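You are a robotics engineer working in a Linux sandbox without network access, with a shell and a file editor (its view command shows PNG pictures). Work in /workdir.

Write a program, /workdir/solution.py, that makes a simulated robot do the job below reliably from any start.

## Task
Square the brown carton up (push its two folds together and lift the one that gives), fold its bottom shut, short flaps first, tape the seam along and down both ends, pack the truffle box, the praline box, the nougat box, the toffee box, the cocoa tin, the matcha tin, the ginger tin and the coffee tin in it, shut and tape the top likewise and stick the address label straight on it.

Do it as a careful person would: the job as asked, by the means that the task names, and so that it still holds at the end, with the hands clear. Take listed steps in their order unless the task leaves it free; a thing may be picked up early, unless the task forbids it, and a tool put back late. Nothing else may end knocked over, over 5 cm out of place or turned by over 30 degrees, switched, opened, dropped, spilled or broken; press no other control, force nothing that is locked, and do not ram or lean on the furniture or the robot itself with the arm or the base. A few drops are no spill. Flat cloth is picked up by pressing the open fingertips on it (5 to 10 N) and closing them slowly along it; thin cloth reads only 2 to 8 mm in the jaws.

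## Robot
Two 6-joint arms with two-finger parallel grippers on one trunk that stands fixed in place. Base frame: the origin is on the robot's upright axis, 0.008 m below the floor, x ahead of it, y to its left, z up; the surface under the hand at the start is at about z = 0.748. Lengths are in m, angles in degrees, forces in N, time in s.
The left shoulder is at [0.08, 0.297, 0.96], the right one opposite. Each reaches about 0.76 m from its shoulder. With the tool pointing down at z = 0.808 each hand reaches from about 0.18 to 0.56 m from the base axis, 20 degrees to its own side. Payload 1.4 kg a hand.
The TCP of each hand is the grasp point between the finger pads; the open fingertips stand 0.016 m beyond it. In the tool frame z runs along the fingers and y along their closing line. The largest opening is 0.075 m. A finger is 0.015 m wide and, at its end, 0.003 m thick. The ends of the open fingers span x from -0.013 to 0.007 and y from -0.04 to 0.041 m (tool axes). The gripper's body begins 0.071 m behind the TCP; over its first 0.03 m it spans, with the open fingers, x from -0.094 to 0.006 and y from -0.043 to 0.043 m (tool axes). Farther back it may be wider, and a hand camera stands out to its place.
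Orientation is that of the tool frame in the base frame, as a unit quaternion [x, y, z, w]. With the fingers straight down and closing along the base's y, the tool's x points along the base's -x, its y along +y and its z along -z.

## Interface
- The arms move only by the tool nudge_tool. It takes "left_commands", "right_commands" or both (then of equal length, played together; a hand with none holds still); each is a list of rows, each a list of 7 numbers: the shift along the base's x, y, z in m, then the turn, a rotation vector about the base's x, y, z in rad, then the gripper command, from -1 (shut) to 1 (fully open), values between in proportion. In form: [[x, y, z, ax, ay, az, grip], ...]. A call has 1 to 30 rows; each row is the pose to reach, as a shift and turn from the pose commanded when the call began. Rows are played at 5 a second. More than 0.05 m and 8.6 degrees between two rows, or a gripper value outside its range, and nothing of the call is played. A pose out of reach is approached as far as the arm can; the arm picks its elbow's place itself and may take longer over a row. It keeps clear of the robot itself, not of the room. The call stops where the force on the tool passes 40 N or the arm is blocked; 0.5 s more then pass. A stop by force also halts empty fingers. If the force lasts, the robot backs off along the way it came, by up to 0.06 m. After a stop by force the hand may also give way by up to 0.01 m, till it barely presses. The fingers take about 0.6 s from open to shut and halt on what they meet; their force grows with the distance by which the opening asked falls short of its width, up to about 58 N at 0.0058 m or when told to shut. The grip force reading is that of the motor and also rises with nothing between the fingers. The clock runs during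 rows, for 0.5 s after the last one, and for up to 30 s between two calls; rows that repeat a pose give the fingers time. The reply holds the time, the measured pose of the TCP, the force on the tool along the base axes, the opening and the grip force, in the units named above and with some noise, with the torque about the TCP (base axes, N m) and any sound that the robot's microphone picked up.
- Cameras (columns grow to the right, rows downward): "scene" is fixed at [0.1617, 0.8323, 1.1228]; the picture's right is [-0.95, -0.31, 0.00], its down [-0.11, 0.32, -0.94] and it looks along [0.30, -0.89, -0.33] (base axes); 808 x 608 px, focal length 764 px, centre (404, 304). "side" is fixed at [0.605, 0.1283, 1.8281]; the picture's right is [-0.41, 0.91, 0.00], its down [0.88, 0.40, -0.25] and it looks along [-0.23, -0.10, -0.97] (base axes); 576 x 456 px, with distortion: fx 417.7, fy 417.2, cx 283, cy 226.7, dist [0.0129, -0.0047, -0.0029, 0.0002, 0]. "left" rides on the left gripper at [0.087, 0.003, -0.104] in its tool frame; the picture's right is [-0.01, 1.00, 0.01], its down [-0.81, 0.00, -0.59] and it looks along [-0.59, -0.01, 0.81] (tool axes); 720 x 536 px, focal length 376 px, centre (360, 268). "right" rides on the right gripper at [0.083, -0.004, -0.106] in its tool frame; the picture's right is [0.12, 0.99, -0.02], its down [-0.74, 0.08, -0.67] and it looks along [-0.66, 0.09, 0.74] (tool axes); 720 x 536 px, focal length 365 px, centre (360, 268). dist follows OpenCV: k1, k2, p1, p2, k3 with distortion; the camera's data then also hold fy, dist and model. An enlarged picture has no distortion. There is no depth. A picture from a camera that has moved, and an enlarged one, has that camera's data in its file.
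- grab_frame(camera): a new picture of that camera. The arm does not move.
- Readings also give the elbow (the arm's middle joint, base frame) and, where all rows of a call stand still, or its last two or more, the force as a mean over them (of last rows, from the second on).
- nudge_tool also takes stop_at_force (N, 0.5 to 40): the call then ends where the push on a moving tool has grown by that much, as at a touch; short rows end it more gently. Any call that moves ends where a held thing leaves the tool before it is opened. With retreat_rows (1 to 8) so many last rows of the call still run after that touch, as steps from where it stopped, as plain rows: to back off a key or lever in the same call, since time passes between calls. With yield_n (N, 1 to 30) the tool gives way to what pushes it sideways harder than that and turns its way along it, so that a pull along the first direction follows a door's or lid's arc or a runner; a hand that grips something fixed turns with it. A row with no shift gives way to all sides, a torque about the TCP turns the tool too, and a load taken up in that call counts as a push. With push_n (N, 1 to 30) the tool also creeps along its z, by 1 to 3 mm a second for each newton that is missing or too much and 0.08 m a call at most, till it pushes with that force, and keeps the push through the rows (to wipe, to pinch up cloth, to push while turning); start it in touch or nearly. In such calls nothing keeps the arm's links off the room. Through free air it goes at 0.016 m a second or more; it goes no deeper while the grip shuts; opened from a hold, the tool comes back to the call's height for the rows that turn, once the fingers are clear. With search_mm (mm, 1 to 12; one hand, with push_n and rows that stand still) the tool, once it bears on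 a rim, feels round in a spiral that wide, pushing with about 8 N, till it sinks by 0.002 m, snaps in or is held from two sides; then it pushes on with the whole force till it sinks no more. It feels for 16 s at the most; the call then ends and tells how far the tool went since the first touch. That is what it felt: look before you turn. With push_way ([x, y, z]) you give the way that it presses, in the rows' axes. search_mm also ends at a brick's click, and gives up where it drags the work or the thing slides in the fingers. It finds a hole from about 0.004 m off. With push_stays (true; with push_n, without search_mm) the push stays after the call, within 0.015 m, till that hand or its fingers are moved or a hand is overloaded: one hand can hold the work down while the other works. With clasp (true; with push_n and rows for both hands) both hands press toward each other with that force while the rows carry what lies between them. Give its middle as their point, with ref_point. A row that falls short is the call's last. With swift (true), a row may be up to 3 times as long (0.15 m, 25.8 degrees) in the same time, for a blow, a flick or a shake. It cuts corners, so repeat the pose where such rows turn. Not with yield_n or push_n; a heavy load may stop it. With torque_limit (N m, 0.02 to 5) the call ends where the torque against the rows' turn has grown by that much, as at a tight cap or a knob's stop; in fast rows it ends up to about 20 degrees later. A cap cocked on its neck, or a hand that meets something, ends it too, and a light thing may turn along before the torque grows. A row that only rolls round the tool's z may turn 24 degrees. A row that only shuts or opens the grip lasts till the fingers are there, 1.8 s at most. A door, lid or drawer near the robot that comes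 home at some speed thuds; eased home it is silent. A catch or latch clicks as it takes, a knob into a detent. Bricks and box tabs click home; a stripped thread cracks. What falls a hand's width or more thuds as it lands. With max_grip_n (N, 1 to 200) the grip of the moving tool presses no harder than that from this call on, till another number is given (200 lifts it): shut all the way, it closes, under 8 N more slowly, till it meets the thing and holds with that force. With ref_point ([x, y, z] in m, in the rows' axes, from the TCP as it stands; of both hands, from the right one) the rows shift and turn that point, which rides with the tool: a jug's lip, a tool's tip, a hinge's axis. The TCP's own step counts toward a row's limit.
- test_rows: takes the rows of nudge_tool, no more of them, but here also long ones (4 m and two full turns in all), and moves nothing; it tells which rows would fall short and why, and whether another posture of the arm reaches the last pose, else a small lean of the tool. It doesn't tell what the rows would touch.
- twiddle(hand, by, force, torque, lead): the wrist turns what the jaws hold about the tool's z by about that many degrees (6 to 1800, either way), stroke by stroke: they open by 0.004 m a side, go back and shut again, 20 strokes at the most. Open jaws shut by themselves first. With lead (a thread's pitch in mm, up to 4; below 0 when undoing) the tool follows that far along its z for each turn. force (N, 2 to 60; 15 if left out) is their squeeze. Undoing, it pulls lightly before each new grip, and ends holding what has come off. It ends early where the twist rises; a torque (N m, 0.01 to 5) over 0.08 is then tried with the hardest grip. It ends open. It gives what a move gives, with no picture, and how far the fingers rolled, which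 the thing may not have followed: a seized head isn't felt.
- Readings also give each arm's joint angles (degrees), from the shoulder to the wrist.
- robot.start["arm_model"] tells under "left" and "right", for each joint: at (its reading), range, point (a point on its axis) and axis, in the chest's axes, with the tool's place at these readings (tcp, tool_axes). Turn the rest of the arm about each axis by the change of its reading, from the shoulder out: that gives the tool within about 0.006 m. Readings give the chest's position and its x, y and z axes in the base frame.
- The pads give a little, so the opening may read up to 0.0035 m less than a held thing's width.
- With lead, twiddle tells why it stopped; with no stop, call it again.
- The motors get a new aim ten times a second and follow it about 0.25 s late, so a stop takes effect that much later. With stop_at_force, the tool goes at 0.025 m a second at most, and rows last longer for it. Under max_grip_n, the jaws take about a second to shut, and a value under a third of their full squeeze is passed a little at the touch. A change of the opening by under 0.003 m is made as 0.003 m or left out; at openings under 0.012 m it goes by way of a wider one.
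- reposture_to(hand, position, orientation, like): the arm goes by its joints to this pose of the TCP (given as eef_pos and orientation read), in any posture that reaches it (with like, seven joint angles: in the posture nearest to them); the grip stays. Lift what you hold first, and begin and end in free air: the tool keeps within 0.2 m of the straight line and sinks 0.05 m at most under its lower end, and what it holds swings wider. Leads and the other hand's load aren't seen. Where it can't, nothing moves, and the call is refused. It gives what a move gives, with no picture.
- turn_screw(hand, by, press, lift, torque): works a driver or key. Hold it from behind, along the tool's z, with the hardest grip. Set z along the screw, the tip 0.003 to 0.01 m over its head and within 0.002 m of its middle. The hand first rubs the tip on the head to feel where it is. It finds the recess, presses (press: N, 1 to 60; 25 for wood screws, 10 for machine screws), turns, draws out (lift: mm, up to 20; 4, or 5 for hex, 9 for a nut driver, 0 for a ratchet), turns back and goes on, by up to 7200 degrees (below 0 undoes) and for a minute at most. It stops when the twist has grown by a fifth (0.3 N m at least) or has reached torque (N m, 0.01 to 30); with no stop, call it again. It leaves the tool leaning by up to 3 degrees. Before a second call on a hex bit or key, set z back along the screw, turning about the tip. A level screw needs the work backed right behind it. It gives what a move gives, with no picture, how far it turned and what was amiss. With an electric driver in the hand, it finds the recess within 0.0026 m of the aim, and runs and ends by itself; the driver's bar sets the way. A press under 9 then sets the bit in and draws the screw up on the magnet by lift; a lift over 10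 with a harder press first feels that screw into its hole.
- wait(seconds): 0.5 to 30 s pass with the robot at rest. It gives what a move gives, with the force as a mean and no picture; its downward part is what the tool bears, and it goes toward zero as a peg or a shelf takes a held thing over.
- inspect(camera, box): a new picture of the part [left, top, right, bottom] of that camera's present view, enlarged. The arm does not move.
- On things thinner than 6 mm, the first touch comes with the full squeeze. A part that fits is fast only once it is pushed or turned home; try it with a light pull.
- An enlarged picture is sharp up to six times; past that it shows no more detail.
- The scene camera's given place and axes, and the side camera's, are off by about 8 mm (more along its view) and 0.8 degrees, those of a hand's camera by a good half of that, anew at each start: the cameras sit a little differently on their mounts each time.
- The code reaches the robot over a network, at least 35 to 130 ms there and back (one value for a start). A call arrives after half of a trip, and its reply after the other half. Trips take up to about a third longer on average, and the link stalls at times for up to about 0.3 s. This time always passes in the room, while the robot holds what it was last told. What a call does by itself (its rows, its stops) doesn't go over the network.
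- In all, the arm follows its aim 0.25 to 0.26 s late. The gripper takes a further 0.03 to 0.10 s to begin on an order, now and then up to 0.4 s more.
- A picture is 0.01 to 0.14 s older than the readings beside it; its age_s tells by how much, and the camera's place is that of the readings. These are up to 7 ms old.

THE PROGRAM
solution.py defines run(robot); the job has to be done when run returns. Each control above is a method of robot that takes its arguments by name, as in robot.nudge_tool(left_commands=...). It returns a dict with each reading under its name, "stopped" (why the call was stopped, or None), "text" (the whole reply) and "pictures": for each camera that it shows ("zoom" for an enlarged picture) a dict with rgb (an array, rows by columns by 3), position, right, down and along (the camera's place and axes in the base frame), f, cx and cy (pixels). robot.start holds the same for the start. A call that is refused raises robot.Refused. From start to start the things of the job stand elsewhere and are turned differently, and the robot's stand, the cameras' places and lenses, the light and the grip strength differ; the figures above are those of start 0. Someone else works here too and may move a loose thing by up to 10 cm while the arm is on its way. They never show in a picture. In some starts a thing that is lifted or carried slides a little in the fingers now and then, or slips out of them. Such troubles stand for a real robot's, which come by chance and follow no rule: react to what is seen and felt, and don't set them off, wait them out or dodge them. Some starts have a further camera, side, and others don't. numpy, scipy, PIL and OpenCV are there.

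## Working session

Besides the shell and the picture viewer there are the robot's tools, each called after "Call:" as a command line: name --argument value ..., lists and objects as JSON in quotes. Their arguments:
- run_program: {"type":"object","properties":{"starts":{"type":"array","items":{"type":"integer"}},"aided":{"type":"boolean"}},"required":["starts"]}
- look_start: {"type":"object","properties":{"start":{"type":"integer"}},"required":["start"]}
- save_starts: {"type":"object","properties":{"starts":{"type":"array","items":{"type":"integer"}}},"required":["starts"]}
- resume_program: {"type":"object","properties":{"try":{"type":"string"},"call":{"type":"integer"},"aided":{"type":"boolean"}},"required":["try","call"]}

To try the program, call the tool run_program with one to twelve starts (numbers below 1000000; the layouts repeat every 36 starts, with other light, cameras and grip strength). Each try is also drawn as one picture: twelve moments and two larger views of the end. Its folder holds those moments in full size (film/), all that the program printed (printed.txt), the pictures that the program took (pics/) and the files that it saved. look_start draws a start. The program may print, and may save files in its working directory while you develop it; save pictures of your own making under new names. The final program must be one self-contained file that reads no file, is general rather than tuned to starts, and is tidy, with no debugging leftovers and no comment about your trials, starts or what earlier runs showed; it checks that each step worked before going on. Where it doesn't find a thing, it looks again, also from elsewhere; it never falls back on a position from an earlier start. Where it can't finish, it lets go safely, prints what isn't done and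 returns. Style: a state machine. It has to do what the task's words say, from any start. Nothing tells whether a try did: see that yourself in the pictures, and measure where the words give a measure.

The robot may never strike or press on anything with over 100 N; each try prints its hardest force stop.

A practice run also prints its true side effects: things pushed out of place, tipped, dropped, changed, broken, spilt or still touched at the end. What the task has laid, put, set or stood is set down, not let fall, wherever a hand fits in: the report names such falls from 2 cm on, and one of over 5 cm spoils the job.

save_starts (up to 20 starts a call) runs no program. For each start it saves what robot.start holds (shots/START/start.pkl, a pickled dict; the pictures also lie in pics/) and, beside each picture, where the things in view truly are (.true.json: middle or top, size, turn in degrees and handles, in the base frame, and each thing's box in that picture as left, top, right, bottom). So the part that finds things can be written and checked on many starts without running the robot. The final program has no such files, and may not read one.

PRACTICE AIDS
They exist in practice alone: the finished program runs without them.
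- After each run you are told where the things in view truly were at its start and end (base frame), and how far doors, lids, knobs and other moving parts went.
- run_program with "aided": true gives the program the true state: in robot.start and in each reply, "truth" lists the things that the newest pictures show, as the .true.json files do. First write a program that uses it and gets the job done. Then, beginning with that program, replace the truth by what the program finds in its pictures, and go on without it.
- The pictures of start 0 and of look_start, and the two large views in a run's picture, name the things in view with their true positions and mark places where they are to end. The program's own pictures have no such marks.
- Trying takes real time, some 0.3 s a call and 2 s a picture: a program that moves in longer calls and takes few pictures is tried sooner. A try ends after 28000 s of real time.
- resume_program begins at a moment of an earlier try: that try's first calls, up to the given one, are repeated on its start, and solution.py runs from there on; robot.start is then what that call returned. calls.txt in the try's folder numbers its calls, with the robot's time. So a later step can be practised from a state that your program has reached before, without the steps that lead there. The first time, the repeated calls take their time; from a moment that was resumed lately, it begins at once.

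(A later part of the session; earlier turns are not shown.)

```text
truly, at the start (base frame, m): brown carton middle [0.409, 0.085, 0.734], turned -81.0 degrees; truffle box middle [0.626, 0.345, 0.75], turned 70.0 degrees; brown carton inside top [0.365, 0.078, 0.816], turned -81.0 degrees; praline box middle [0.269, 0.316, 0.75], turned 162.0 degrees; nougat box middle [0.471, 0.382, 0.75], turned 169.0 degrees; toffee box middle [0.553, 0.255, 0.75], turned 14.0 degrees; cocoa tin middle [0.37, 0.435, 0.751], turned -123.0 degrees; matcha tin middle [0.364, 0.245, 0.751], turned -71.0 degrees; ginger tin middle [0.467, 0.528, 0.751], turned 21.0 degrees; coffee tin middle [0.461, 0.279, 0.751], turned 153.0 degrees; address label middle [0.402, -0.404, 0.808], turned -118.0 degrees; brown carton front bottom flap middle [0.319, 0.07, 0.734], turned to 0.0 degrees (shut 90.0, open 0.0); brown carton left bottom flap middle [0.317, 0.106, 0.741], turned to 0.0 degrees (shut 90.0, open 0.0); brown carton back bottom flap middle [0.344, -0.087, 0.744], turned to 0.0 degrees (shut 90.0, open 0.0); brown carton left wall middle [0.403, 0.12, 0.741], turned to 2.0 degrees (shut 90.0, open 0.0); brown carton right bottom flap middle [0.354, -0.121, 0.737], turned to -0.0 degrees (shut 90.0, open 0.0)
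truly, at the end (base frame, m): brown carton middle [0.417, 0.036, 0.785], turned -26.0 degrees; truffle box middle [0.382, -0.101, 0.756], turned -115.0 degrees; brown carton inside top [0.381, -0.038, 0.74], turned -26.0 degrees; praline box middle [0.386, 0.02, 0.756], turned -114.0 degrees; nougat box middle [0.433, 0.0, 0.757], turned 65.0 degrees; toffee box middle [0.337, -0.08, 0.757], turned 65.0 degrees; cocoa tin middle [0.409, -0.008, 0.793], turned -169.0 degrees; matcha tin middle [0.408, -0.048, 0.757], turned -103.0 degrees; ginger tin middle [0.373, -0.081, 0.793], turned 35.0 degrees; coffee tin middle [0.364, -0.028, 0.757], turned -67.0 degrees; address label middle [0.367, -0.077, 0.837], turned -114.0 degrees; label feeder middle [0.431, -0.42, 0.77], turned -118.0 degrees; brown carton back wall middle [0.351, -0.114, 0.785], turned to 92.4 degrees (shut 90.0, open 0.0); brown carton back top flap middle [0.369, -0.078, 0.835], turned to 90.2 degrees (shut 90.0, open 0.0); red tape gun middle [0.542, -0.234, 0.761], turned -12.0 degrees; brown carton right top flap middle [0.452, -0.074, 0.831], turned to 90.6 degrees (shut 90.0, open 0.0)
truly, parts that move: brown carton front bottom flap turns from 90 (shut) to 0 (open) degrees: 0 at the start, 0 to 90.4 on the way, 90.1 at the end; brown carton left bottom flap turns from 90 (shut) to 0 (open) degrees: 0 at the start, -0.4 to 161.4 on the way, 89.7 at the end; brown carton back bottom flap turns from 90 (shut) to 0 (open) degrees: 0 at the start, -10.4 to 90.3 on the way, 90 at the end; brown carton left wall turns from 90 (shut) to 0 (open) degrees: 2 at the start, 2 to 135 on the way, 87.6 at the end; brown carton right bottom flap turns from 90 (shut) to 0 (open) degrees: -0 at the start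, -0.2 to 154.8 on the way, 89.7 at the end; brown carton back wall turns from 90 (shut) to 0 (open) degrees: 178 at the start, 86.9 to 178 on the way, 92.4 at the end; brown carton back top flap turns from 90 (shut) to 0 (open) degrees: 0 at the start, -9.4 to 90.3 on the way, 90.2 at the end; brown carton left top flap turns from 90 (shut) to 0 (open) degrees: 0 at the start, -0.7 to 165.3 on the way, 96.8 at the end
pack: the truffle box slipped from the jaws
The carton is packed, taped and labelled.

start 688: the program ran to its end; ended at 1649 s after 1015 calls; force stops 1, the hardest at 40 N; side effects: none; picture: runs/142_start688/film.png
truly, at the start (base frame, m): brown carton middle [0.301, 0.094, 0.746], turned -84.0 degrees; truffle box middle [0.481, 0.352, 0.762], turned -178.0 degrees; brown carton inside top [0.256, 0.089, 0.828], turned -84.0 degrees; praline box middle [0.505, 0.199, 0.762], turned -62.0 degrees; nougat box middle [0.338, 0.275, 0.762], turned -19.0 degrees; toffee box middle [0.587, 0.025, 0.762], turned 1.0 degrees; cocoa tin middle [0.219, 0.486, 0.763], turned -165.0 degrees; matcha tin middle [0.244, 0.326, 0.763], turned 145.0 degrees; ginger tin middle [0.319, 0.452, 0.763], turned -37.0 degrees; coffee tin middle [0.584, 0.222, 0.763], turned 26.0 degrees; address label middle [0.561, -0.49, 0.819], turned -95.0 degrees; brown carton back wall middle [0.318, -0.065, 0.756], turned to 178.0 degrees (shut 90.0, open 0.0); brown carton back bottom flap middle [0.227, -0.075, 0.756], turned to 0.0 degrees (shut 90.0, open 0.0); brown carton front bottom flap middle [0.21, 0.084, 0.746], turned to 0.0 degrees (shut 90.0, open 0.0); brown carton left wall middle [0.297, 0.129, 0.753], turned to 2.0 degrees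 (shut 90.0, open 0.0); brown carton left bottom flap middle [0.21, 0.12, 0.753], turned to 0.0 degrees (shut 90.0, open 0.0)
truly, at the end (base frame, m): brown carton middle [0.397, -0.157, 0.797], turned 134.0 degrees; truffle box middle [0.512, -0.076, 0.769], turned 45.0 degrees; praline box middle [0.396, -0.118, 0.769], turned 44.0 degrees; toffee box middle [0.477, -0.04, 0.768], turned 135.0 degrees; cocoa tin middle [0.47, -0.114, 0.769], turned 156.0 degrees; matcha tin middle [0.437, -0.078, 0.769], turned -150.0 degrees; ginger tin middle [0.485, -0.079, 0.805], turned -102.0 degrees; coffee tin middle [0.428, -0.131, 0.805], turned 69.0 degrees; address label middle [0.422, -0.134, 0.849], turned 45.0 degrees; red tape gun middle [0.495, -0.315, 0.773], turned 23.0 degrees; brown carton front top flap middle [0.427, -0.128, 0.847], turned to 90.3 degrees (shut 90.0, open 0.0); label feeder middle [0.594, -0.492, 0.782], turned -95.0 degrees; brown carton left top flap middle [0.506, -0.153, 0.84], turned to 95.1 degrees (shut 90.0, open 0.0); brown carton left wall middle [0.535, -0.181, 0.797], turned to 87.6 degrees (shut 90.0, open 0.0); brown carton front bottom flap middle [0.427, -0.128, 0.746], turned to 90.0 degrees (shut 90.0, open 0.0); brown carton left bottom flap middle [0.506, -0.153, 0.75], turned to 89.7 degrees (shut 90.0, open 0.0)
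truly, parts that move: brown carton back wall turns from 90 (shut) to 0 (open) degrees: 178 at the start, 48.2 to 178 on the way, 92.4 at the end; brown carton back bottom flap turns from 90 (shut) to 0 (open) degrees: 0 at the start, -9.4 to 90.3 on the way, 90 at the end; brown carton front bottom flap turns from 90 (shut) to 0 (open) degrees: 0 at the start, -0.9 to 90.3 on the way, 90 at the end; brown carton left wall turns from 90 (shut) to 0 (open) degrees: 2 at the start, 2 to 135 on the way, 87.6 at the end; brown carton left bottom flap turns from 90 (shut) to 0 (open) degrees: 0 at the start, -0.4 to 162.6 on the way, 89.7 at the end; brown carton back top flap turns from 90 (shut) to 0 (open) degrees: 0 at the start, -7.3 to 90.4 on the way, 90.3 at the end; brown carton left top flap turns from 90 (shut) to 0 (open) degrees: 0 at the start, -1.2 to 167.6 on the way, 95.1 at the end; brown carton front top flap turns from 90 (shut) to 0 (open) degrees: 0 at the start, -0.3 to 90.4 on the way, 90.3 at the end
tape: the tape gun slid in the jaws
The carton is packed, taped and labelled.

start 689: the program ran to its end; ended at 1649 s after 1014 calls; force stops 0; side effects: none; picture: runs/142_start689/film.png
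truly, at the start (base frame, m): brown carton middle [0.413, 0.124, 0.743], turned -80.0 degrees; truffle box middle [0.667, 0.134, 0.759], turned -105.0 degrees; brown carton inside top [0.369, 0.117, 0.824], turned -80.0 degrees; praline box middle [0.439, 0.347, 0.759], turned 172.0 degrees; nougat box middle [0.626, 0.333, 0.759], turned -166.0 degrees; toffee box middle [0.535, 0.306, 0.759], turned 132.0 degrees; cocoa tin middle [0.518, 0.44, 0.759], turned -21.0 degrees; matcha tin middle [0.344, 0.298, 0.759], turned -44.0 degrees; ginger tin middle [0.368, 0.441, 0.759], turned -100.0 degrees; coffee tin middle [0.568, 0.549, 0.759], turned -145.0 degrees; address label middle [0.431, -0.444, 0.816], turned -85.0 degrees; brown carton back bottom flap middle [0.35, -0.049, 0.752], turned to 0.0 degrees (shut 90.0, open 0.0); brown carton front bottom flap middle [0.323, 0.109, 0.743], turned to 0.0 degrees (shut 90.0, open 0.0); brown carton left bottom flap middle [0.321, 0.144, 0.749], turned to 0.0 degrees (shut 90.0, open 0.0); brown carton back wall middle [0.44, -0.033, 0.752], turned to 178.0 degrees (shut 90.0, open 0.0); brown carton left wall middle [0.407, 0.159, 0.749], turned to 2.0 degrees (shut 90.0, open 0.0)
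truly, at the end (base frame, m): brown carton middle [0.517, -0.098, 0.793], turned -70.0 degrees; truffle box middle [0.503, -0.132, 0.765], turned 113.0 degrees; brown carton inside top [0.441, -0.127, 0.749], turned -70.0 degrees; praline box middle [0.381, -0.126, 0.765], turned -159.0 degrees; nougat box middle [0.485, -0.086, 0.765], turned -67.0 degrees; toffee box middle [0.397, -0.173, 0.765], turned 21.0 degrees; cocoa tin middle [0.405, -0.151, 0.801], turned -53.0 degrees; matcha tin middle [0.48, -0.117, 0.801], turned -130.0 degrees; ginger tin middle [0.451, -0.154, 0.765], turned -173.0 degrees; coffee tin middle [0.435, -0.107, 0.765], turned -42.0 degrees; address label middle [0.404, -0.15, 0.846], turned 19.0 degrees; label feeder middle [0.464, -0.441, 0.778], turned -85.0 degrees; brown carton right top flap middle [0.467, -0.202, 0.836], turned to 95.3 degrees (shut 90.0, open 0.0); brown carton right wall middle [0.483, -0.239, 0.793], turned to 87.6 degrees (shut 90.0, open 0.0); brown carton back top flap middle [0.405, -0.147, 0.844], turned to 90.3 degrees (shut 90.0, open 0.0); brown carton back wall middle [0.366, -0.161, 0.793], turned to 92.4 degrees (shut 90.0, open 0.0)
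truly, parts that move: brown carton back bottom flap turns from 90 (shut) to 0 (open) degrees: 0 at the start, -11.2 to 90.3 on the way, 90 at the end; brown carton front bottom flap turns from 90 (shut) to 0 (open) degrees: 0 at the start, -0.7 to 90.3 on the way, 90 at the end; brown carton left bottom flap turns from 90 (shut) to 0 (open) degrees: 0 at the start, -0.5 to 158.6 on the way, 89.7 at the end; brown carton back wall turns from 90 (shut) to 0 (open) degrees: 178 at the start, 77.3 to 178 on the way, 92.4 at the end; brown carton left wall turns from 90 (shut) to 0 (open) degrees: 2 at the start, 2 to 135 on the way, 87.6 at the end; brown carton back top flap turns from 90 (shut) to 0 (open) degrees: 0 at the start, -9.3 to 90.4 on the way, 90.3 at the end; brown carton left top flap turns from 90 (shut) to 0 (open) degrees: 0 at the start, -1.2 to 164.4 on the way, 95.3 at the end; brown carton right wall turns from 90 (shut) to 0 (open) degrees: 2 at the start, 2 to 128.2 on the way, 87.6 at the end
The carton is packed, taped and labelled.

start 690: the program ran to its end; ended at 1771 s after 1030 calls; force stops 0; side effects: none; picture: runs/142_start690/film.png
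truly, at the start (base frame, m): brown carton middle [0.475, 0.042, 0.732], turned -93.0 degrees; truffle box middle [0.379, 0.253, 0.749], turned 99.0 degrees; brown carton inside top [0.43, 0.044, 0.814], turned -93.0 degrees; praline box middle [0.463, 0.225, 0.749], turned 119.0 degrees; nougat box middle [0.461, 0.377, 0.749], turned 124.0 degrees; toffee box middle [0.684, 0.054, 0.749], turned 64.0 degrees; cocoa tin middle [0.732, 0.276, 0.749], turned -48.0 degrees; matcha tin middle [0.421, 0.498, 0.749], turned -51.0 degrees; ginger tin middle [0.646, 0.256, 0.749], turned -78.0 degrees; coffee tin middle [0.509, 0.304, 0.749], turned 39.0 degrees; address label middle [0.41, -0.497, 0.806], turned -57.0 degrees; label feeder middle [0.438, -0.479, 0.768], turned -57.0 degrees; red tape gun middle [0.561, -0.307, 0.76], turned -13.0 degrees; brown carton left bottom flap middle [0.389, 0.081, 0.739], turned to 0.0 degrees (shut 90.0, open 0.0); brown carton front bottom flap middle [0.383, 0.046, 0.732], turned to 0.0 degrees (shut 90.0, open 0.0); brown carton left wall middle [0.476, 0.077, 0.739], turned to 2.0 degrees (shut 90.0, open 0.0)
truly, at the end (base frame, m): brown carton middle [0.443, -0.2, 0.783], turned 138.0 degrees; truffle box middle [0.513, -0.078, 0.755], turned -131.0 degrees; brown carton inside top [0.497, -0.139, 0.739], turned 138.0 degrees; praline box middle [0.55, -0.111, 0.755], turned 49.0 degrees; nougat box middle [0.475, -0.196, 0.754], turned 48.0 degrees; toffee box middle [0.439, -0.163, 0.755], turned 138.0 degrees; cocoa tin middle [0.473, -0.173, 0.791], turned 8.0 degrees; ginger tin middle [0.477, -0.121, 0.755], turned 60.0 degrees; coffee tin middle [0.521, -0.103, 0.791], turned -85.0 degrees; address label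 middle [0.462, -0.168, 0.836], turned 48.0 degrees; label feeder middle [0.438, -0.479, 0.768], turned -57.0 degrees; brown carton front top flap middle [0.47, -0.17, 0.834], turned to 90.3 degrees (shut 90.0, open 0.0); red tape gun middle [0.557, -0.321, 0.76], turned -5.0 degrees; brown carton left top flap middle [0.551, -0.189, 0.826], turned to 95.2 degrees (shut 90.0, open 0.0); brown carton front bottom flap middle [0.47, -0.17, 0.732], turned to 90.0 degrees (shut 90.0, open 0.0); brown carton right top flap middle [0.439, -0.085, 0.829], turned to 91.9 degrees (shut 90.0, open 0.0)
truly, parts that move: brown carton left bottom flap turns from 90 (shut) to 0 (open) degrees: 0 at the start, -0.5 to 164.9 on the way, 89.7 at the end; brown carton front bottom flap turns from 90 (shut) to 0 (open) degrees: 0 at the start, 0 to 90.4 on the way, 90 at the end; brown carton left wall turns from 90 (shut) to 0 (open) degrees: 2 at the start, 2 to 135 on the way, 87.7 at the end; brown carton back bottom flap turns from 90 (shut) to 0 (open) degrees: 0 at the start, -9.8 to 90.3 on the way, 90 at the end; brown carton right bottom flap turns from 90 (shut) to 0 (open) degrees: -0 at the start, -0.1 to 156.5 on the way, 89.7 at the end; brown carton back wall turns from 90 (shut) to 0 (open) degrees: 178 at the start, 86.5 to 178 on the way, 92.3 at the end; brown carton right wall turns from 90 (shut) to 0 (open) degrees: 2 at the start, 2 to 130.9 on the way, 87.7 at the end; brown carton left top flap turns from 90 (shut) to 0 (open) degrees: 0 at the start, -1.2 to 162.9 on the way, 95.2 at the end
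gather: the cocoa tin was not seen where it had been
fold: nudge_tool was refused: row 1 steps farther than a row can; nothing moved
The carton is packed, taped and labelled.

start 691: the program ran to its end; ended at 1699 s after 970 calls; force stops 0; side effects: none; picture: runs/142_start691/film.png
truly, at the start (base frame, m): brown carton middle [0.381, -0.001, 0.742], turned -94.0 degrees; truffle box middle [0.674, 0.152, 0.758], turned 166.0 degrees; brown carton inside top [0.336, 0.002, 0.824], turned -94.0 degrees; praline box middle [0.503, 0.156, 0.758], turned -96.0 degrees; nougat box middle [0.437, 0.255, 0.758], turned -73.0 degrees; toffee box middle [0.352, 0.26, 0.758], turned 101.0 degrees; cocoa tin middle [0.524, 0.266, 0.759], turned -11.0 degrees; matcha tin middle [0.577, 0.128, 0.759], turned -74.0 degrees; ginger tin middle [0.581, 0.327, 0.759], turned -170.0 degrees; coffee tin middle [0.663, 0.321, 0.759], turned 106.0 degrees; address label middle [0.432, -0.543, 0.815], turned -126.0 degrees; brown carton front bottom flap middle [0.29, 0.005, 0.742], turned to 0.0 degrees (shut 90.0, open 0.0); brown carton left bottom flap middle [0.296, 0.04, 0.749], turned to 0.0 degrees (shut 90.0, open 0.0); brown carton back bottom flap middle [0.278, -0.154, 0.752], turned to 0.0 degrees (shut 90.0, open 0.0); brown carton left wall middle [0.383, 0.034, 0.749], turned to 2.0 degrees (shut 90.0, open 0.0); brown carton back wall middle [0.369, -0.161, 0.752], turned to 178.0 degrees (shut 90.0, open 0.0)
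truly, at the end (base frame, m): brown carton middle [0.431, -0.192, 0.793], turned 137.0 degrees; truffle box middle [0.501, -0.069, 0.764], turned -132.0 degrees; brown carton inside top [0.486, -0.132, 0.748], turned 137.0 degrees; praline box middle [0.538, -0.103, 0.764], turned -132.0 degrees; nougat box middle [0.461, -0.186, 0.764], turned -132.0 degrees; toffee box middle [0.424, -0.152, 0.765], turned -132.0 degrees; cocoa tin middle [0.51, -0.1, 0.801], turned -138.0 degrees; matcha tin middle [0.464, -0.11, 0.765], turned 69.0 degrees; ginger tin middle [0.459, -0.165, 0.8], turned -158.0 degrees; coffee tin middle [0.499, -0.145, 0.764], turned 68.0 degrees; address label middle [0.459, -0.164, 0.845], turned 48.0 degrees; red tape gun middle [0.429, -0.363, 0.769], turned -16.0 degrees; label feeder middle [0.459, -0.562, 0.778], turned -126.0 degrees; brown carton front top flap middle [0.458, -0.163, 0.843], turned to 90.2 degrees (shut 90.0, open 0.0); brown carton left top flap middle [0.539, -0.183, 0.839], turned to 91.1 degrees (shut 90.0, open 0.0); brown carton front bottom flap middle [0.458, -0.163, 0.742], turned to 90.0 degrees (shut 90.0, open 0.0)
truly, parts that move: brown carton front bottom flap turns from 90 (shut) to 0 (open) degrees: 0 at the start, 0 to 90.3 on the way, 90 at the end; brown carton left bottom flap turns from 90 (shut) to 0 (open) degrees: 0 at the start, -0.6 to 160 on the way, 89.7 at the end; brown carton back bottom flap turns from 90 (shut) to 0 (open) degrees: 0 at the start, -14.9 to 90.3 on the way, 90 at the end; brown carton left wall turns from 90 (shut) to 0 (open) degrees: 2 at the start, 2 to 135 on the way, 87.6 at the end; brown carton back wall turns from 90 (shut) to 0 (open) degrees: 178 at the start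, 85.3 to 178 on the way, 92.4 at the end; brown carton right bottom flap turns from 90 (shut) to 0 (open) degrees: -0 at the start, -0 to 156.5 on the way, 89.8 at the end; brown carton right wall turns from 90 (shut) to 0 (open) degrees: 2 at the start, 2 to 128.4 on the way, 87.6 at the end; brown carton back top flap turns from 90 (shut) to 0 (open) degrees: 0 at the start, -12.8 to 90.4 on the way, 90.3 at the end
square: the folds did not give
The carton is packed, taped and labelled.

start 692: the program ran to its end; ended at 1943 s after 1132 calls; force stops 0; side effects: none; picture: runs/142_start692/film.png
truly, at the start (base frame, m): brown carton middle [0.399, 0.064, 0.74], turned -88.0 degrees; truffle box middle [0.6, 0.08, 0.756], turned -122.0 degrees; brown carton inside top [0.354, 0.063, 0.821], turned -88.0 degrees; praline box middle [0.437, 0.245, 0.756], turned 19.0 degrees; nougat box middle [0.423, 0.346, 0.756], turned 177.0 degrees; toffee box middle [0.564, 0.366, 0.756], turned -136.0 degrees; cocoa tin middle [0.559, 0.254, 0.756], turned 16.0 degrees; matcha tin middle [0.376, 0.425, 0.756], turned -114.0 degrees; ginger tin middle [0.499, 0.442, 0.756], turned -62.0 degrees; coffee tin middle [0.357, 0.261, 0.756], turned -71.0 degrees; address label middle [0.607, -0.437, 0.813], turned -118.0 degrees; brown carton back bottom flap middle [0.313, -0.099, 0.749], turned to 0.0 degrees (shut 90.0, open 0.0); brown carton front bottom flap middle [0.308, 0.061, 0.74], turned to 0.0 degrees (shut 90.0, open 0.0); brown carton left bottom flap middle [0.31, 0.096, 0.746], turned to 0.0 degrees (shut 90.0, open 0.0); brown carton right bottom flap middle [0.318, -0.134, 0.742], turned to -0.0 degrees (shut 90.0, open 0.0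); brown carton back wall middle [0.404, -0.096, 0.749], turned to 178.0 degrees (shut 90.0, open 0.0)
truly, at the end (base frame, m): brown carton middle [0.403, -0.156, 0.79], turned 136.0 degrees; truffle box middle [0.513, -0.071, 0.762], turned 138.0 degrees; brown carton inside top [0.459, -0.096, 0.746], turned 136.0 degrees; praline box middle [0.477, -0.036, 0.762], turned 138.0 degrees; nougat box middle [0.402, -0.119, 0.762], turned 47.0 degrees; toffee box middle [0.438, -0.154, 0.762], turned -133.0 degrees; cocoa tin middle [0.474, -0.114, 0.762], turned -26.0 degrees; matcha tin middle [0.489, -0.067, 0.798], turned -178.0 degrees; coffee tin middle [0.442, -0.077, 0.762], turned 64.0 degrees; address label middle [0.429, -0.13, 0.843], turned 48.0 degrees; brown carton front top flap middle [0.431, -0.126, 0.841], turned to 90.4 degrees (shut 90.0, open 0.0); brown carton left top flap middle [0.511, -0.148, 0.831], turned to 98.8 degrees (shut 90.0, open 0.0); red tape gun middle [0.574, -0.303, 0.767], turned 46.0 degrees; label feeder middle [0.636, -0.453, 0.775], turned -118.0 degrees; brown carton left wall middle [0.542, -0.174, 0.79], turned to 87.6 degrees (shut 90.0, open 0.0); brown carton front bottom flap middle [0.431, -0.126, 0.74], turned to 90.0 degrees (shut 90.0, open 0.0)
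truly, parts that move: brown carton back bottom flap turns from 90 (shut) to 0 (open) degrees: 0 at the start, -12 to 90.4 on the way, 90 at the end; brown carton front bottom flap turns from 90 (shut) to 0 (open) degrees: 0 at the start, 0 to 90.4 on the way, 90 at the end; brown carton left bottom flap turns from 90 (shut) to 0 (open) degrees: 0 at the start, -0.1 to 161.8 on the way, 89.7 at the end; brown carton right bottom flap turns from 90 (shut) to 0 (open) degrees: -0 at the start, -0.1 to 158.6 on the way, 89.7 at the end; brown carton back wall turns from 90 (shut) to 0 (open) degrees: 178 at the start, 85.9 to 178 on the way, 92.4 at the end; brown carton right wall turns from 90 (shut) to 0 (open) degrees: 2 at the start, 2 to 130.1 on the way, 87.6 at the end; brown carton back top flap turns from 90 (shut) to 0 (open) degrees: 0 at the start, -9.8 to 90.2 on the way, 90.2 at the end; brown carton right top flap turns from 90 (shut) to 0 (open) degrees: -0 at the start, -0 to 165.1 on the way, 96.5 at the end
square: the folds did not give
pack: the cocoa tin slipped from the jaws
The tape is missing in places.
return_gun: the tape gun has shifted
The carton is packed, taped and labelled.

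start 693: the program ran to its end; ended at 1666 s after 960 calls; force stops 0; side effects: none; picture: runs/142_start693/film.png
truly, at the start (base frame, m): brown carton middle [0.42, -0.068, 0.752], turned -89.0 degrees; truffle box middle [0.556, 0.215, 0.768], turned -83.0 degrees; brown carton inside top [0.375, -0.069, 0.833], turned -89.0 degrees; praline box middle [0.283, 0.191, 0.768], turned -64.0 degrees; nougat box middle [0.386, 0.247, 0.768], turned -11.0 degrees; toffee box middle [0.472, 0.273, 0.768], turned -108.0 degrees; cocoa tin middle [0.586, 0.105, 0.768], turned -70.0 degrees; matcha tin middle [0.595, -0.035, 0.768], turned 12.0 degrees; ginger tin middle [0.509, 0.153, 0.768], turned -55.0 degrees; coffee tin middle [0.303, 0.121, 0.768], turned 131.0 degrees; address label middle [0.215, -0.587, 0.825], turned -122.0 degrees; brown carton front bottom flap middle [0.329, -0.071, 0.752], turned to 0.0 degrees (shut 90.0, open 0.0); brown carton left bottom flap middle [0.332, -0.035, 0.758], turned to 0.0 degrees (shut 90.0, open 0.0); brown carton left wall middle [0.419, -0.033, 0.758], turned to 2.0 degrees (shut 90.0, open 0.0); brown carton back bottom flap middle [0.333, -0.23, 0.761], turned to 0.0 degrees (shut 90.0, open 0.0); brown carton back wall middle [0.424, -0.228, 0.761], turned to 178.0 degrees (shut 90.0, open 0.0)
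truly, at the end (base frame, m): brown carton middle [0.487, -0.109, 0.802], turned -93.0 degrees; truffle box middle [0.347, -0.126, 0.773], turned 177.0 degrees; brown carton inside top [0.405, -0.105, 0.758], turned -93.0 degrees; praline box middle [0.463, -0.084, 0.774], turned 88.0 degrees; nougat box middle [0.35, -0.076, 0.774], turned 87.0 degrees; toffee box middle [0.459, -0.134, 0.774], turned 176.0 degrees; cocoa tin middle [0.405, -0.129, 0.774], turned -165.0 degrees; matcha tin middle [0.408, -0.08, 0.774], turned 112.0 degrees; ginger tin middle [0.362, -0.109, 0.81], turned 15.0 degrees; coffee tin middle [0.443, -0.108, 0.81], turned 21.0 degrees; address label middle [0.361, -0.106, 0.855], turned -3.0 degrees; red tape gun middle [0.334, -0.418, 0.779], turned -20.0 degrees; label feeder middle [0.243, -0.604, 0.787], turned -122.0 degrees; brown carton right wall middle [0.399, -0.225, 0.802], turned to 87.6 degrees (shut 90.0, open 0.0); brown carton right top flap middle [0.399, -0.184, 0.845], turned to 95.4 degrees (shut 90.0, open 0.0); brown carton back top flap middle [0.364, -0.109, 0.853], turned to 90.3 degrees (shut 90.0, open 0.0)
truly, parts that move: brown carton front bottom flap turns from 90 (shut) to 0 (open) degrees: 0 at the start, -0.5 to 90.3 on the way, 90 at the end; brown carton left bottom flap turns from 90 (shut) to 0 (open) degrees: 0 at the start, -0.2 to 157.3 on the way, 89.7 at the end; brown carton left wall turns from 90 (shut) to 0 (open) degrees: 2 at the start, 2 to 126.6 on the way, 87.6 at the end; brown carton back bottom flap turns from 90 (shut) to 0 (open) degrees: 0 at the start, -16.3 to 90.4 on the way, 90 at the end; brown carton back wall turns from 90 (shut) to 0 (open) degrees: 178 at the start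, 85.6 to 178 on the way, 92.4 at the end; brown carton right bottom flap turns from 90 (shut) to 0 (open) degrees: -0 at the start, -0 to 164.4 on the way, 89.7 at the end; brown carton right wall turns from 90 (shut) to 0 (open) degrees: 2 at the start, 2 to 134.9 on the way, 87.6 at the end; brown carton right top flap turns from 90 (shut) to 0 (open) degrees: -0 at the start, -1.6 to 168.1 on the way, 95.4 at the end
The carton is packed, taped and labelled.

start 694: the program ran to its end; ended at 1642 s after 976 calls; force stops 0; side effects: none; picture: runs/142_start694/film.png
truly, at the start (base frame, m): brown carton middle [0.46, 0.055, 0.749], turned -106.0 degrees; truffle box middle [0.579, 0.232, 0.765], turned -113.0 degrees; brown carton inside top [0.417, 0.067, 0.831], turned -106.0 degrees; praline box middle [0.667, 0.122, 0.765], turned 25.0 degrees; nougat box middle [0.604, 0.381, 0.765], turned 164.0 degrees; toffee box middle [0.453, 0.398, 0.765], turned -33.0 degrees; cocoa tin middle [0.467, 0.235, 0.766], turned 67.0 degrees; matcha tin middle [0.664, 0.214, 0.766], turned 126.0 degrees; ginger tin middle [0.639, -0.02, 0.766], turned 118.0 degrees; coffee tin middle [0.536, 0.469, 0.766], turned -29.0 degrees; address label middle [0.586, -0.502, 0.822], turned -94.0 degrees; brown carton back bottom flap middle [0.328, -0.073, 0.759], turned to 0.0 degrees (shut 90.0, open 0.0); brown carton right bottom flap middle [0.321, -0.108, 0.752], turned to -0.0 degrees (shut 90.0, open 0.0); brown carton left bottom flap middle [0.386, 0.113, 0.756], turned to 0.0 degrees (shut 90.0, open 0.0); brown carton back wall middle [0.415, -0.099, 0.759], turned to 178.0 degrees (shut 90.0, open 0.0); brown carton front bottom flap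 middle [0.373, 0.081, 0.749], turned to 0.0 degrees (shut 90.0, open 0.0)
truly, at the end (base frame, m): brown carton middle [0.426, -0.197, 0.8], turned 137.0 degrees; truffle box middle [0.459, -0.194, 0.771], turned -43.0 degrees; brown carton inside top [0.482, -0.137, 0.755], turned 137.0 degrees; praline box middle [0.499, -0.076, 0.771], turned 139.0 degrees; nougat box middle [0.534, -0.111, 0.771], turned 49.0 degrees; toffee box middle [0.423, -0.16, 0.771], turned 137.0 degrees; matcha tin middle [0.497, -0.152, 0.772], turned 80.0 degrees; ginger tin middle [0.504, -0.107, 0.807], turned -1.0 degrees; coffee tin middle [0.455, -0.169, 0.807], turned -30.0 degrees; address label middle [0.455, -0.169, 0.852], turned 49.0 degrees; red tape gun middle [0.447, -0.313, 0.776], turned -45.0 degrees; brown carton front top flap middle [0.454, -0.167, 0.85], turned to 90.3 degrees (shut 90.0, open 0.0); brown carton left top flap middle [0.534, -0.188, 0.843], turned to 94.3 degrees (shut 90.0, open 0.0); brown carton front bottom flap middle [0.454, -0.167, 0.749], turned to 90.0 degrees (shut 90.0, open 0.0); label feeder middle [0.619, -0.504, 0.785], turned -94.0 degrees; brown carton left wall middle [0.565, -0.214, 0.8], turned to 87.6 degrees (shut 90.0, open 0.0)
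truly, parts that move: brown carton back bottom flap turns from 90 (shut) to 0 (open) degrees: 0 at the start, -15.7 to 90.3 on the way, 90 at the end; brown carton right bottom flap turns from 90 (shut) to 0 (open) degrees: -0 at the start, -0.1 to 156.7 on the way, 89.8 at the end; brown carton left bottom flap turns from 90 (shut) to 0 (open) degrees: 0 at the start, -0.5 to 160.8 on the way, 89.7 at the end; brown carton back wall turns from 90 (shut) to 0 (open) degrees: 178 at the start, 47.5 to 178 on the way, 92.4 at the end; brown carton front bottom flap turns from 90 (shut) to 0 (open) degrees: 0 at the start, 0 to 90.3 on the way, 90 at the end; brown carton back top flap turns from 90 (shut) to 0 (open) degrees: 0 at the start, -9.6 to 90.4 on the way, 90.4 at the end; brown carton right wall turns from 90 (shut) to 0 (open) degrees: 2 at the start, 2 to 132.5 on the way, 87.6 at the end; brown carton right top flap turns from 90 (shut) to 0 (open) degrees: -0 at the start, -0 to 164.9 on the way, 95.7 at the end
tape: the tape gun slid in the jaws
The carton is packed, taped and labelled.

start 695: the program ran to its end; ended at 1681 s after 1005 calls; force stops 0; side effects: none; picture: runs/142_start695/film.png
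truly, at the start (base frame, m): brown carton middle [0.445, 0.038, 0.742], turned -58.0 degrees; truffle box middle [0.548, 0.347, 0.759], turned -94.0 degrees; brown carton inside top [0.407, 0.015, 0.824], turned -58.0 degrees; praline box middle [0.689, 0.426, 0.759], turned -59.0 degrees; nougat box middle [0.347, 0.268, 0.759], turned 143.0 degrees; toffee box middle [0.678, 0.21, 0.759], turned 73.0 degrees; cocoa tin middle [0.502, 0.237, 0.759], turned -22.0 degrees; matcha tin middle [0.703, 0.059, 0.759], turned 21.0 degrees; ginger tin middle [0.473, 0.487, 0.759], turned 123.0 degrees; coffee tin middle [0.608, 0.159, 0.759], turned 38.0 degrees; address label middle [0.676, -0.488, 0.816], turned -64.0 degrees; brown carton left bottom flap middle [0.352, 0.022, 0.749], turned to 0.0 degrees (shut 90.0, open 0.0); brown carton front bottom flap middle [0.367, -0.01, 0.742], turned to 0.0 degrees (shut 90.0, open 0.0); brown carton left wall middle [0.426, 0.068, 0.749], turned to 2.0 degrees (shut 90.0, open 0.0); brown carton back bottom flap middle [0.451, -0.146, 0.752], turned to 0.0 degrees (shut 90.0, open 0.0); brown carton left top flap middle [0.501, 0.114, 0.749], turned to 0.0 degrees (shut 90.0, open 0.0)
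truly, at the end (base frame, m): brown carton middle [0.452, -0.185, 0.793], turned 144.0 degrees; truffle box middle [0.483, -0.177, 0.764], turned -125.0 degrees; brown carton inside top [0.499, -0.119, 0.749], turned 144.0 degrees; praline box middle [0.549, -0.084, 0.765], turned -125.0 degrees; nougat box middle [0.508, -0.055, 0.765], turned -125.0 degrees; toffee box middle [0.443, -0.148, 0.765], turned 145.0 degrees; cocoa tin middle [0.48, -0.154, 0.801], turned -50.0 degrees; matcha tin middle [0.517, -0.129, 0.765], turned -14.0 degrees; ginger tin middle [0.519, -0.084, 0.801], turned -52.0 degrees; coffee tin middle [0.477, -0.1, 0.765], turned -172.0 degrees; address label middle [0.471, -0.152, 0.846], turned 55.0 degrees; brown carton front top flap middle [0.475, -0.152, 0.844], turned to 90.3 degrees (shut 90.0, open 0.0); brown carton left top flap middle [0.558, -0.163, 0.839], turned to 91.9 degrees (shut 90.0, open 0.0); brown carton front bottom flap middle [0.475, -0.152, 0.742], turned to 90.0 degrees (shut 90.0, open 0.0); brown carton right top flap middle [0.436, -0.071, 0.836], turned to 95.7 degrees (shut 90.0, open 0.0); red tape gun middle [0.611, -0.308, 0.77], turned 5.0 degrees
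truly, parts that move: brown carton left bottom flap turns from 90 (shut) to 0 (open) degrees: 0 at the start, -0.1 to 156.6 on the way, 89.7 at the end; brown carton front bottom flap turns from 90 (shut) to 0 (open) degrees: 0 at the start, -0.4 to 90.3 on the way, 90 at the end; brown carton left wall turns from 90 (shut) to 0 (open) degrees: 2 at the start, 2 to 132.8 on the way, 87.6 at the end; brown carton back bottom flap turns from 90 (shut) to 0 (open) degrees: 0 at the start, -12.5 to 90.2 on the way, 90 at the end; brown carton left top flap turns from 90 (shut) to 0 (open) degrees: 0 at the start, -1.3 to 157.8 on the way, 91.9 at the end; brown carton right bottom flap turns from 90 (shut) to 0 (open) degrees: -0 at the start, -0.5 to 163.2 on the way, 89.7 at the end; brown carton back wall turns from 90 (shut) to 0 (open) degrees: 178 at the start, 86.6 to 178 on the way, 92.4 at the end; brown carton right wall turns from 90 (shut) to 0 (open) degrees: 2 at the start, 2 to 135 on the way, 87.6 at the end
pack: the praline box has shifted
tape: the tape gun slid in the jaws
The carton is packed, taped and labelled.
```

```bash
cd /workdir; python3 dev/sheet.py 142 684 685 686 687 688 689 && cp /tmp/g.png /tmp/g3.png; python3 dev/sheet.py 142 690 691 692 693 694 695 && cp /tmp/g.png /tmp/g4.png; for s in 685 694; do echo $s; ls runs/142_start$s/pics | grep png | sort -n | awk -F_ '$1>600' | sed -E 's/_(.).*//;' >/dev/null; ls runs/142_start$s/pics | grep png | sort -n | awk -F_ '$1>600' | sed -E 's/_(.).*/\1/' | tr '\n' ' '; echo; done
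```

```text
684 [400, 958] [1006]
685 [363, 992] [1046]
686 [498, 1037] [1107]
687 [413, 986] [1051]
688 [462, 957] [1012]
689 [392, 944] [1011]
690 [395, 983] [1047]
691 [409, 942] [991]
692 [482, 1008, 1075] [1137]
693 [377, 904] [971]
694 [413, 943] [995]
695 [396, 968] [1017]
685
609l 610r 611s 626l 634l 635r 636s 652l 660l 661r 662s 679l 687l 688r 689s 703l 704r 705s 708l 709r 710s 719l 720r 721s 726l 727r 728s 744l 745r 746s 748l 749r 750s 768l 769r 770s 773l 774r 775s 785l 786r 787s 790l 791r 792s 802l 803r 804s 806l 807r 808s 823l 824r 825s 829l 830r 831s 846l 847r 848s 852l 853r 854s 863l 864r 865s 868r 872r 876r 879l 880s 882l 883s 914l 915s 925l 926r 927s 929r 932r 936r 940r 943l 944s 946l 947s 992l 993r 994s 996r 998l 999r 1000s 1002r 1046l 1047r 1048s 1051r 1065r 
694
607l 608r 609s 629l 636l 637r 638s 654l 659l 660r 661s 677l 685l 686r 687s 703l 710l 711r 712s 726l 727r 728s 731l 732r 733s 741l 742r 743s 745l 746r 747s 764l 765r 766s 769l 770r 771s 788l 789r 790s 794l 795r 796s 804l 805r 806s 808l 809r 810s 820l 821r 822s 824l 825r 826s 835l 836r 837s 840l 841r 842s 857l 858r 859s 862l 863r 864s 878l 879r 880s 884r 888r 892r 895l 896s 898l 899s 943l 944r 945s 947r 949l 950r 951s 953r 995l 996r 997s 1000r 1012r 
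```

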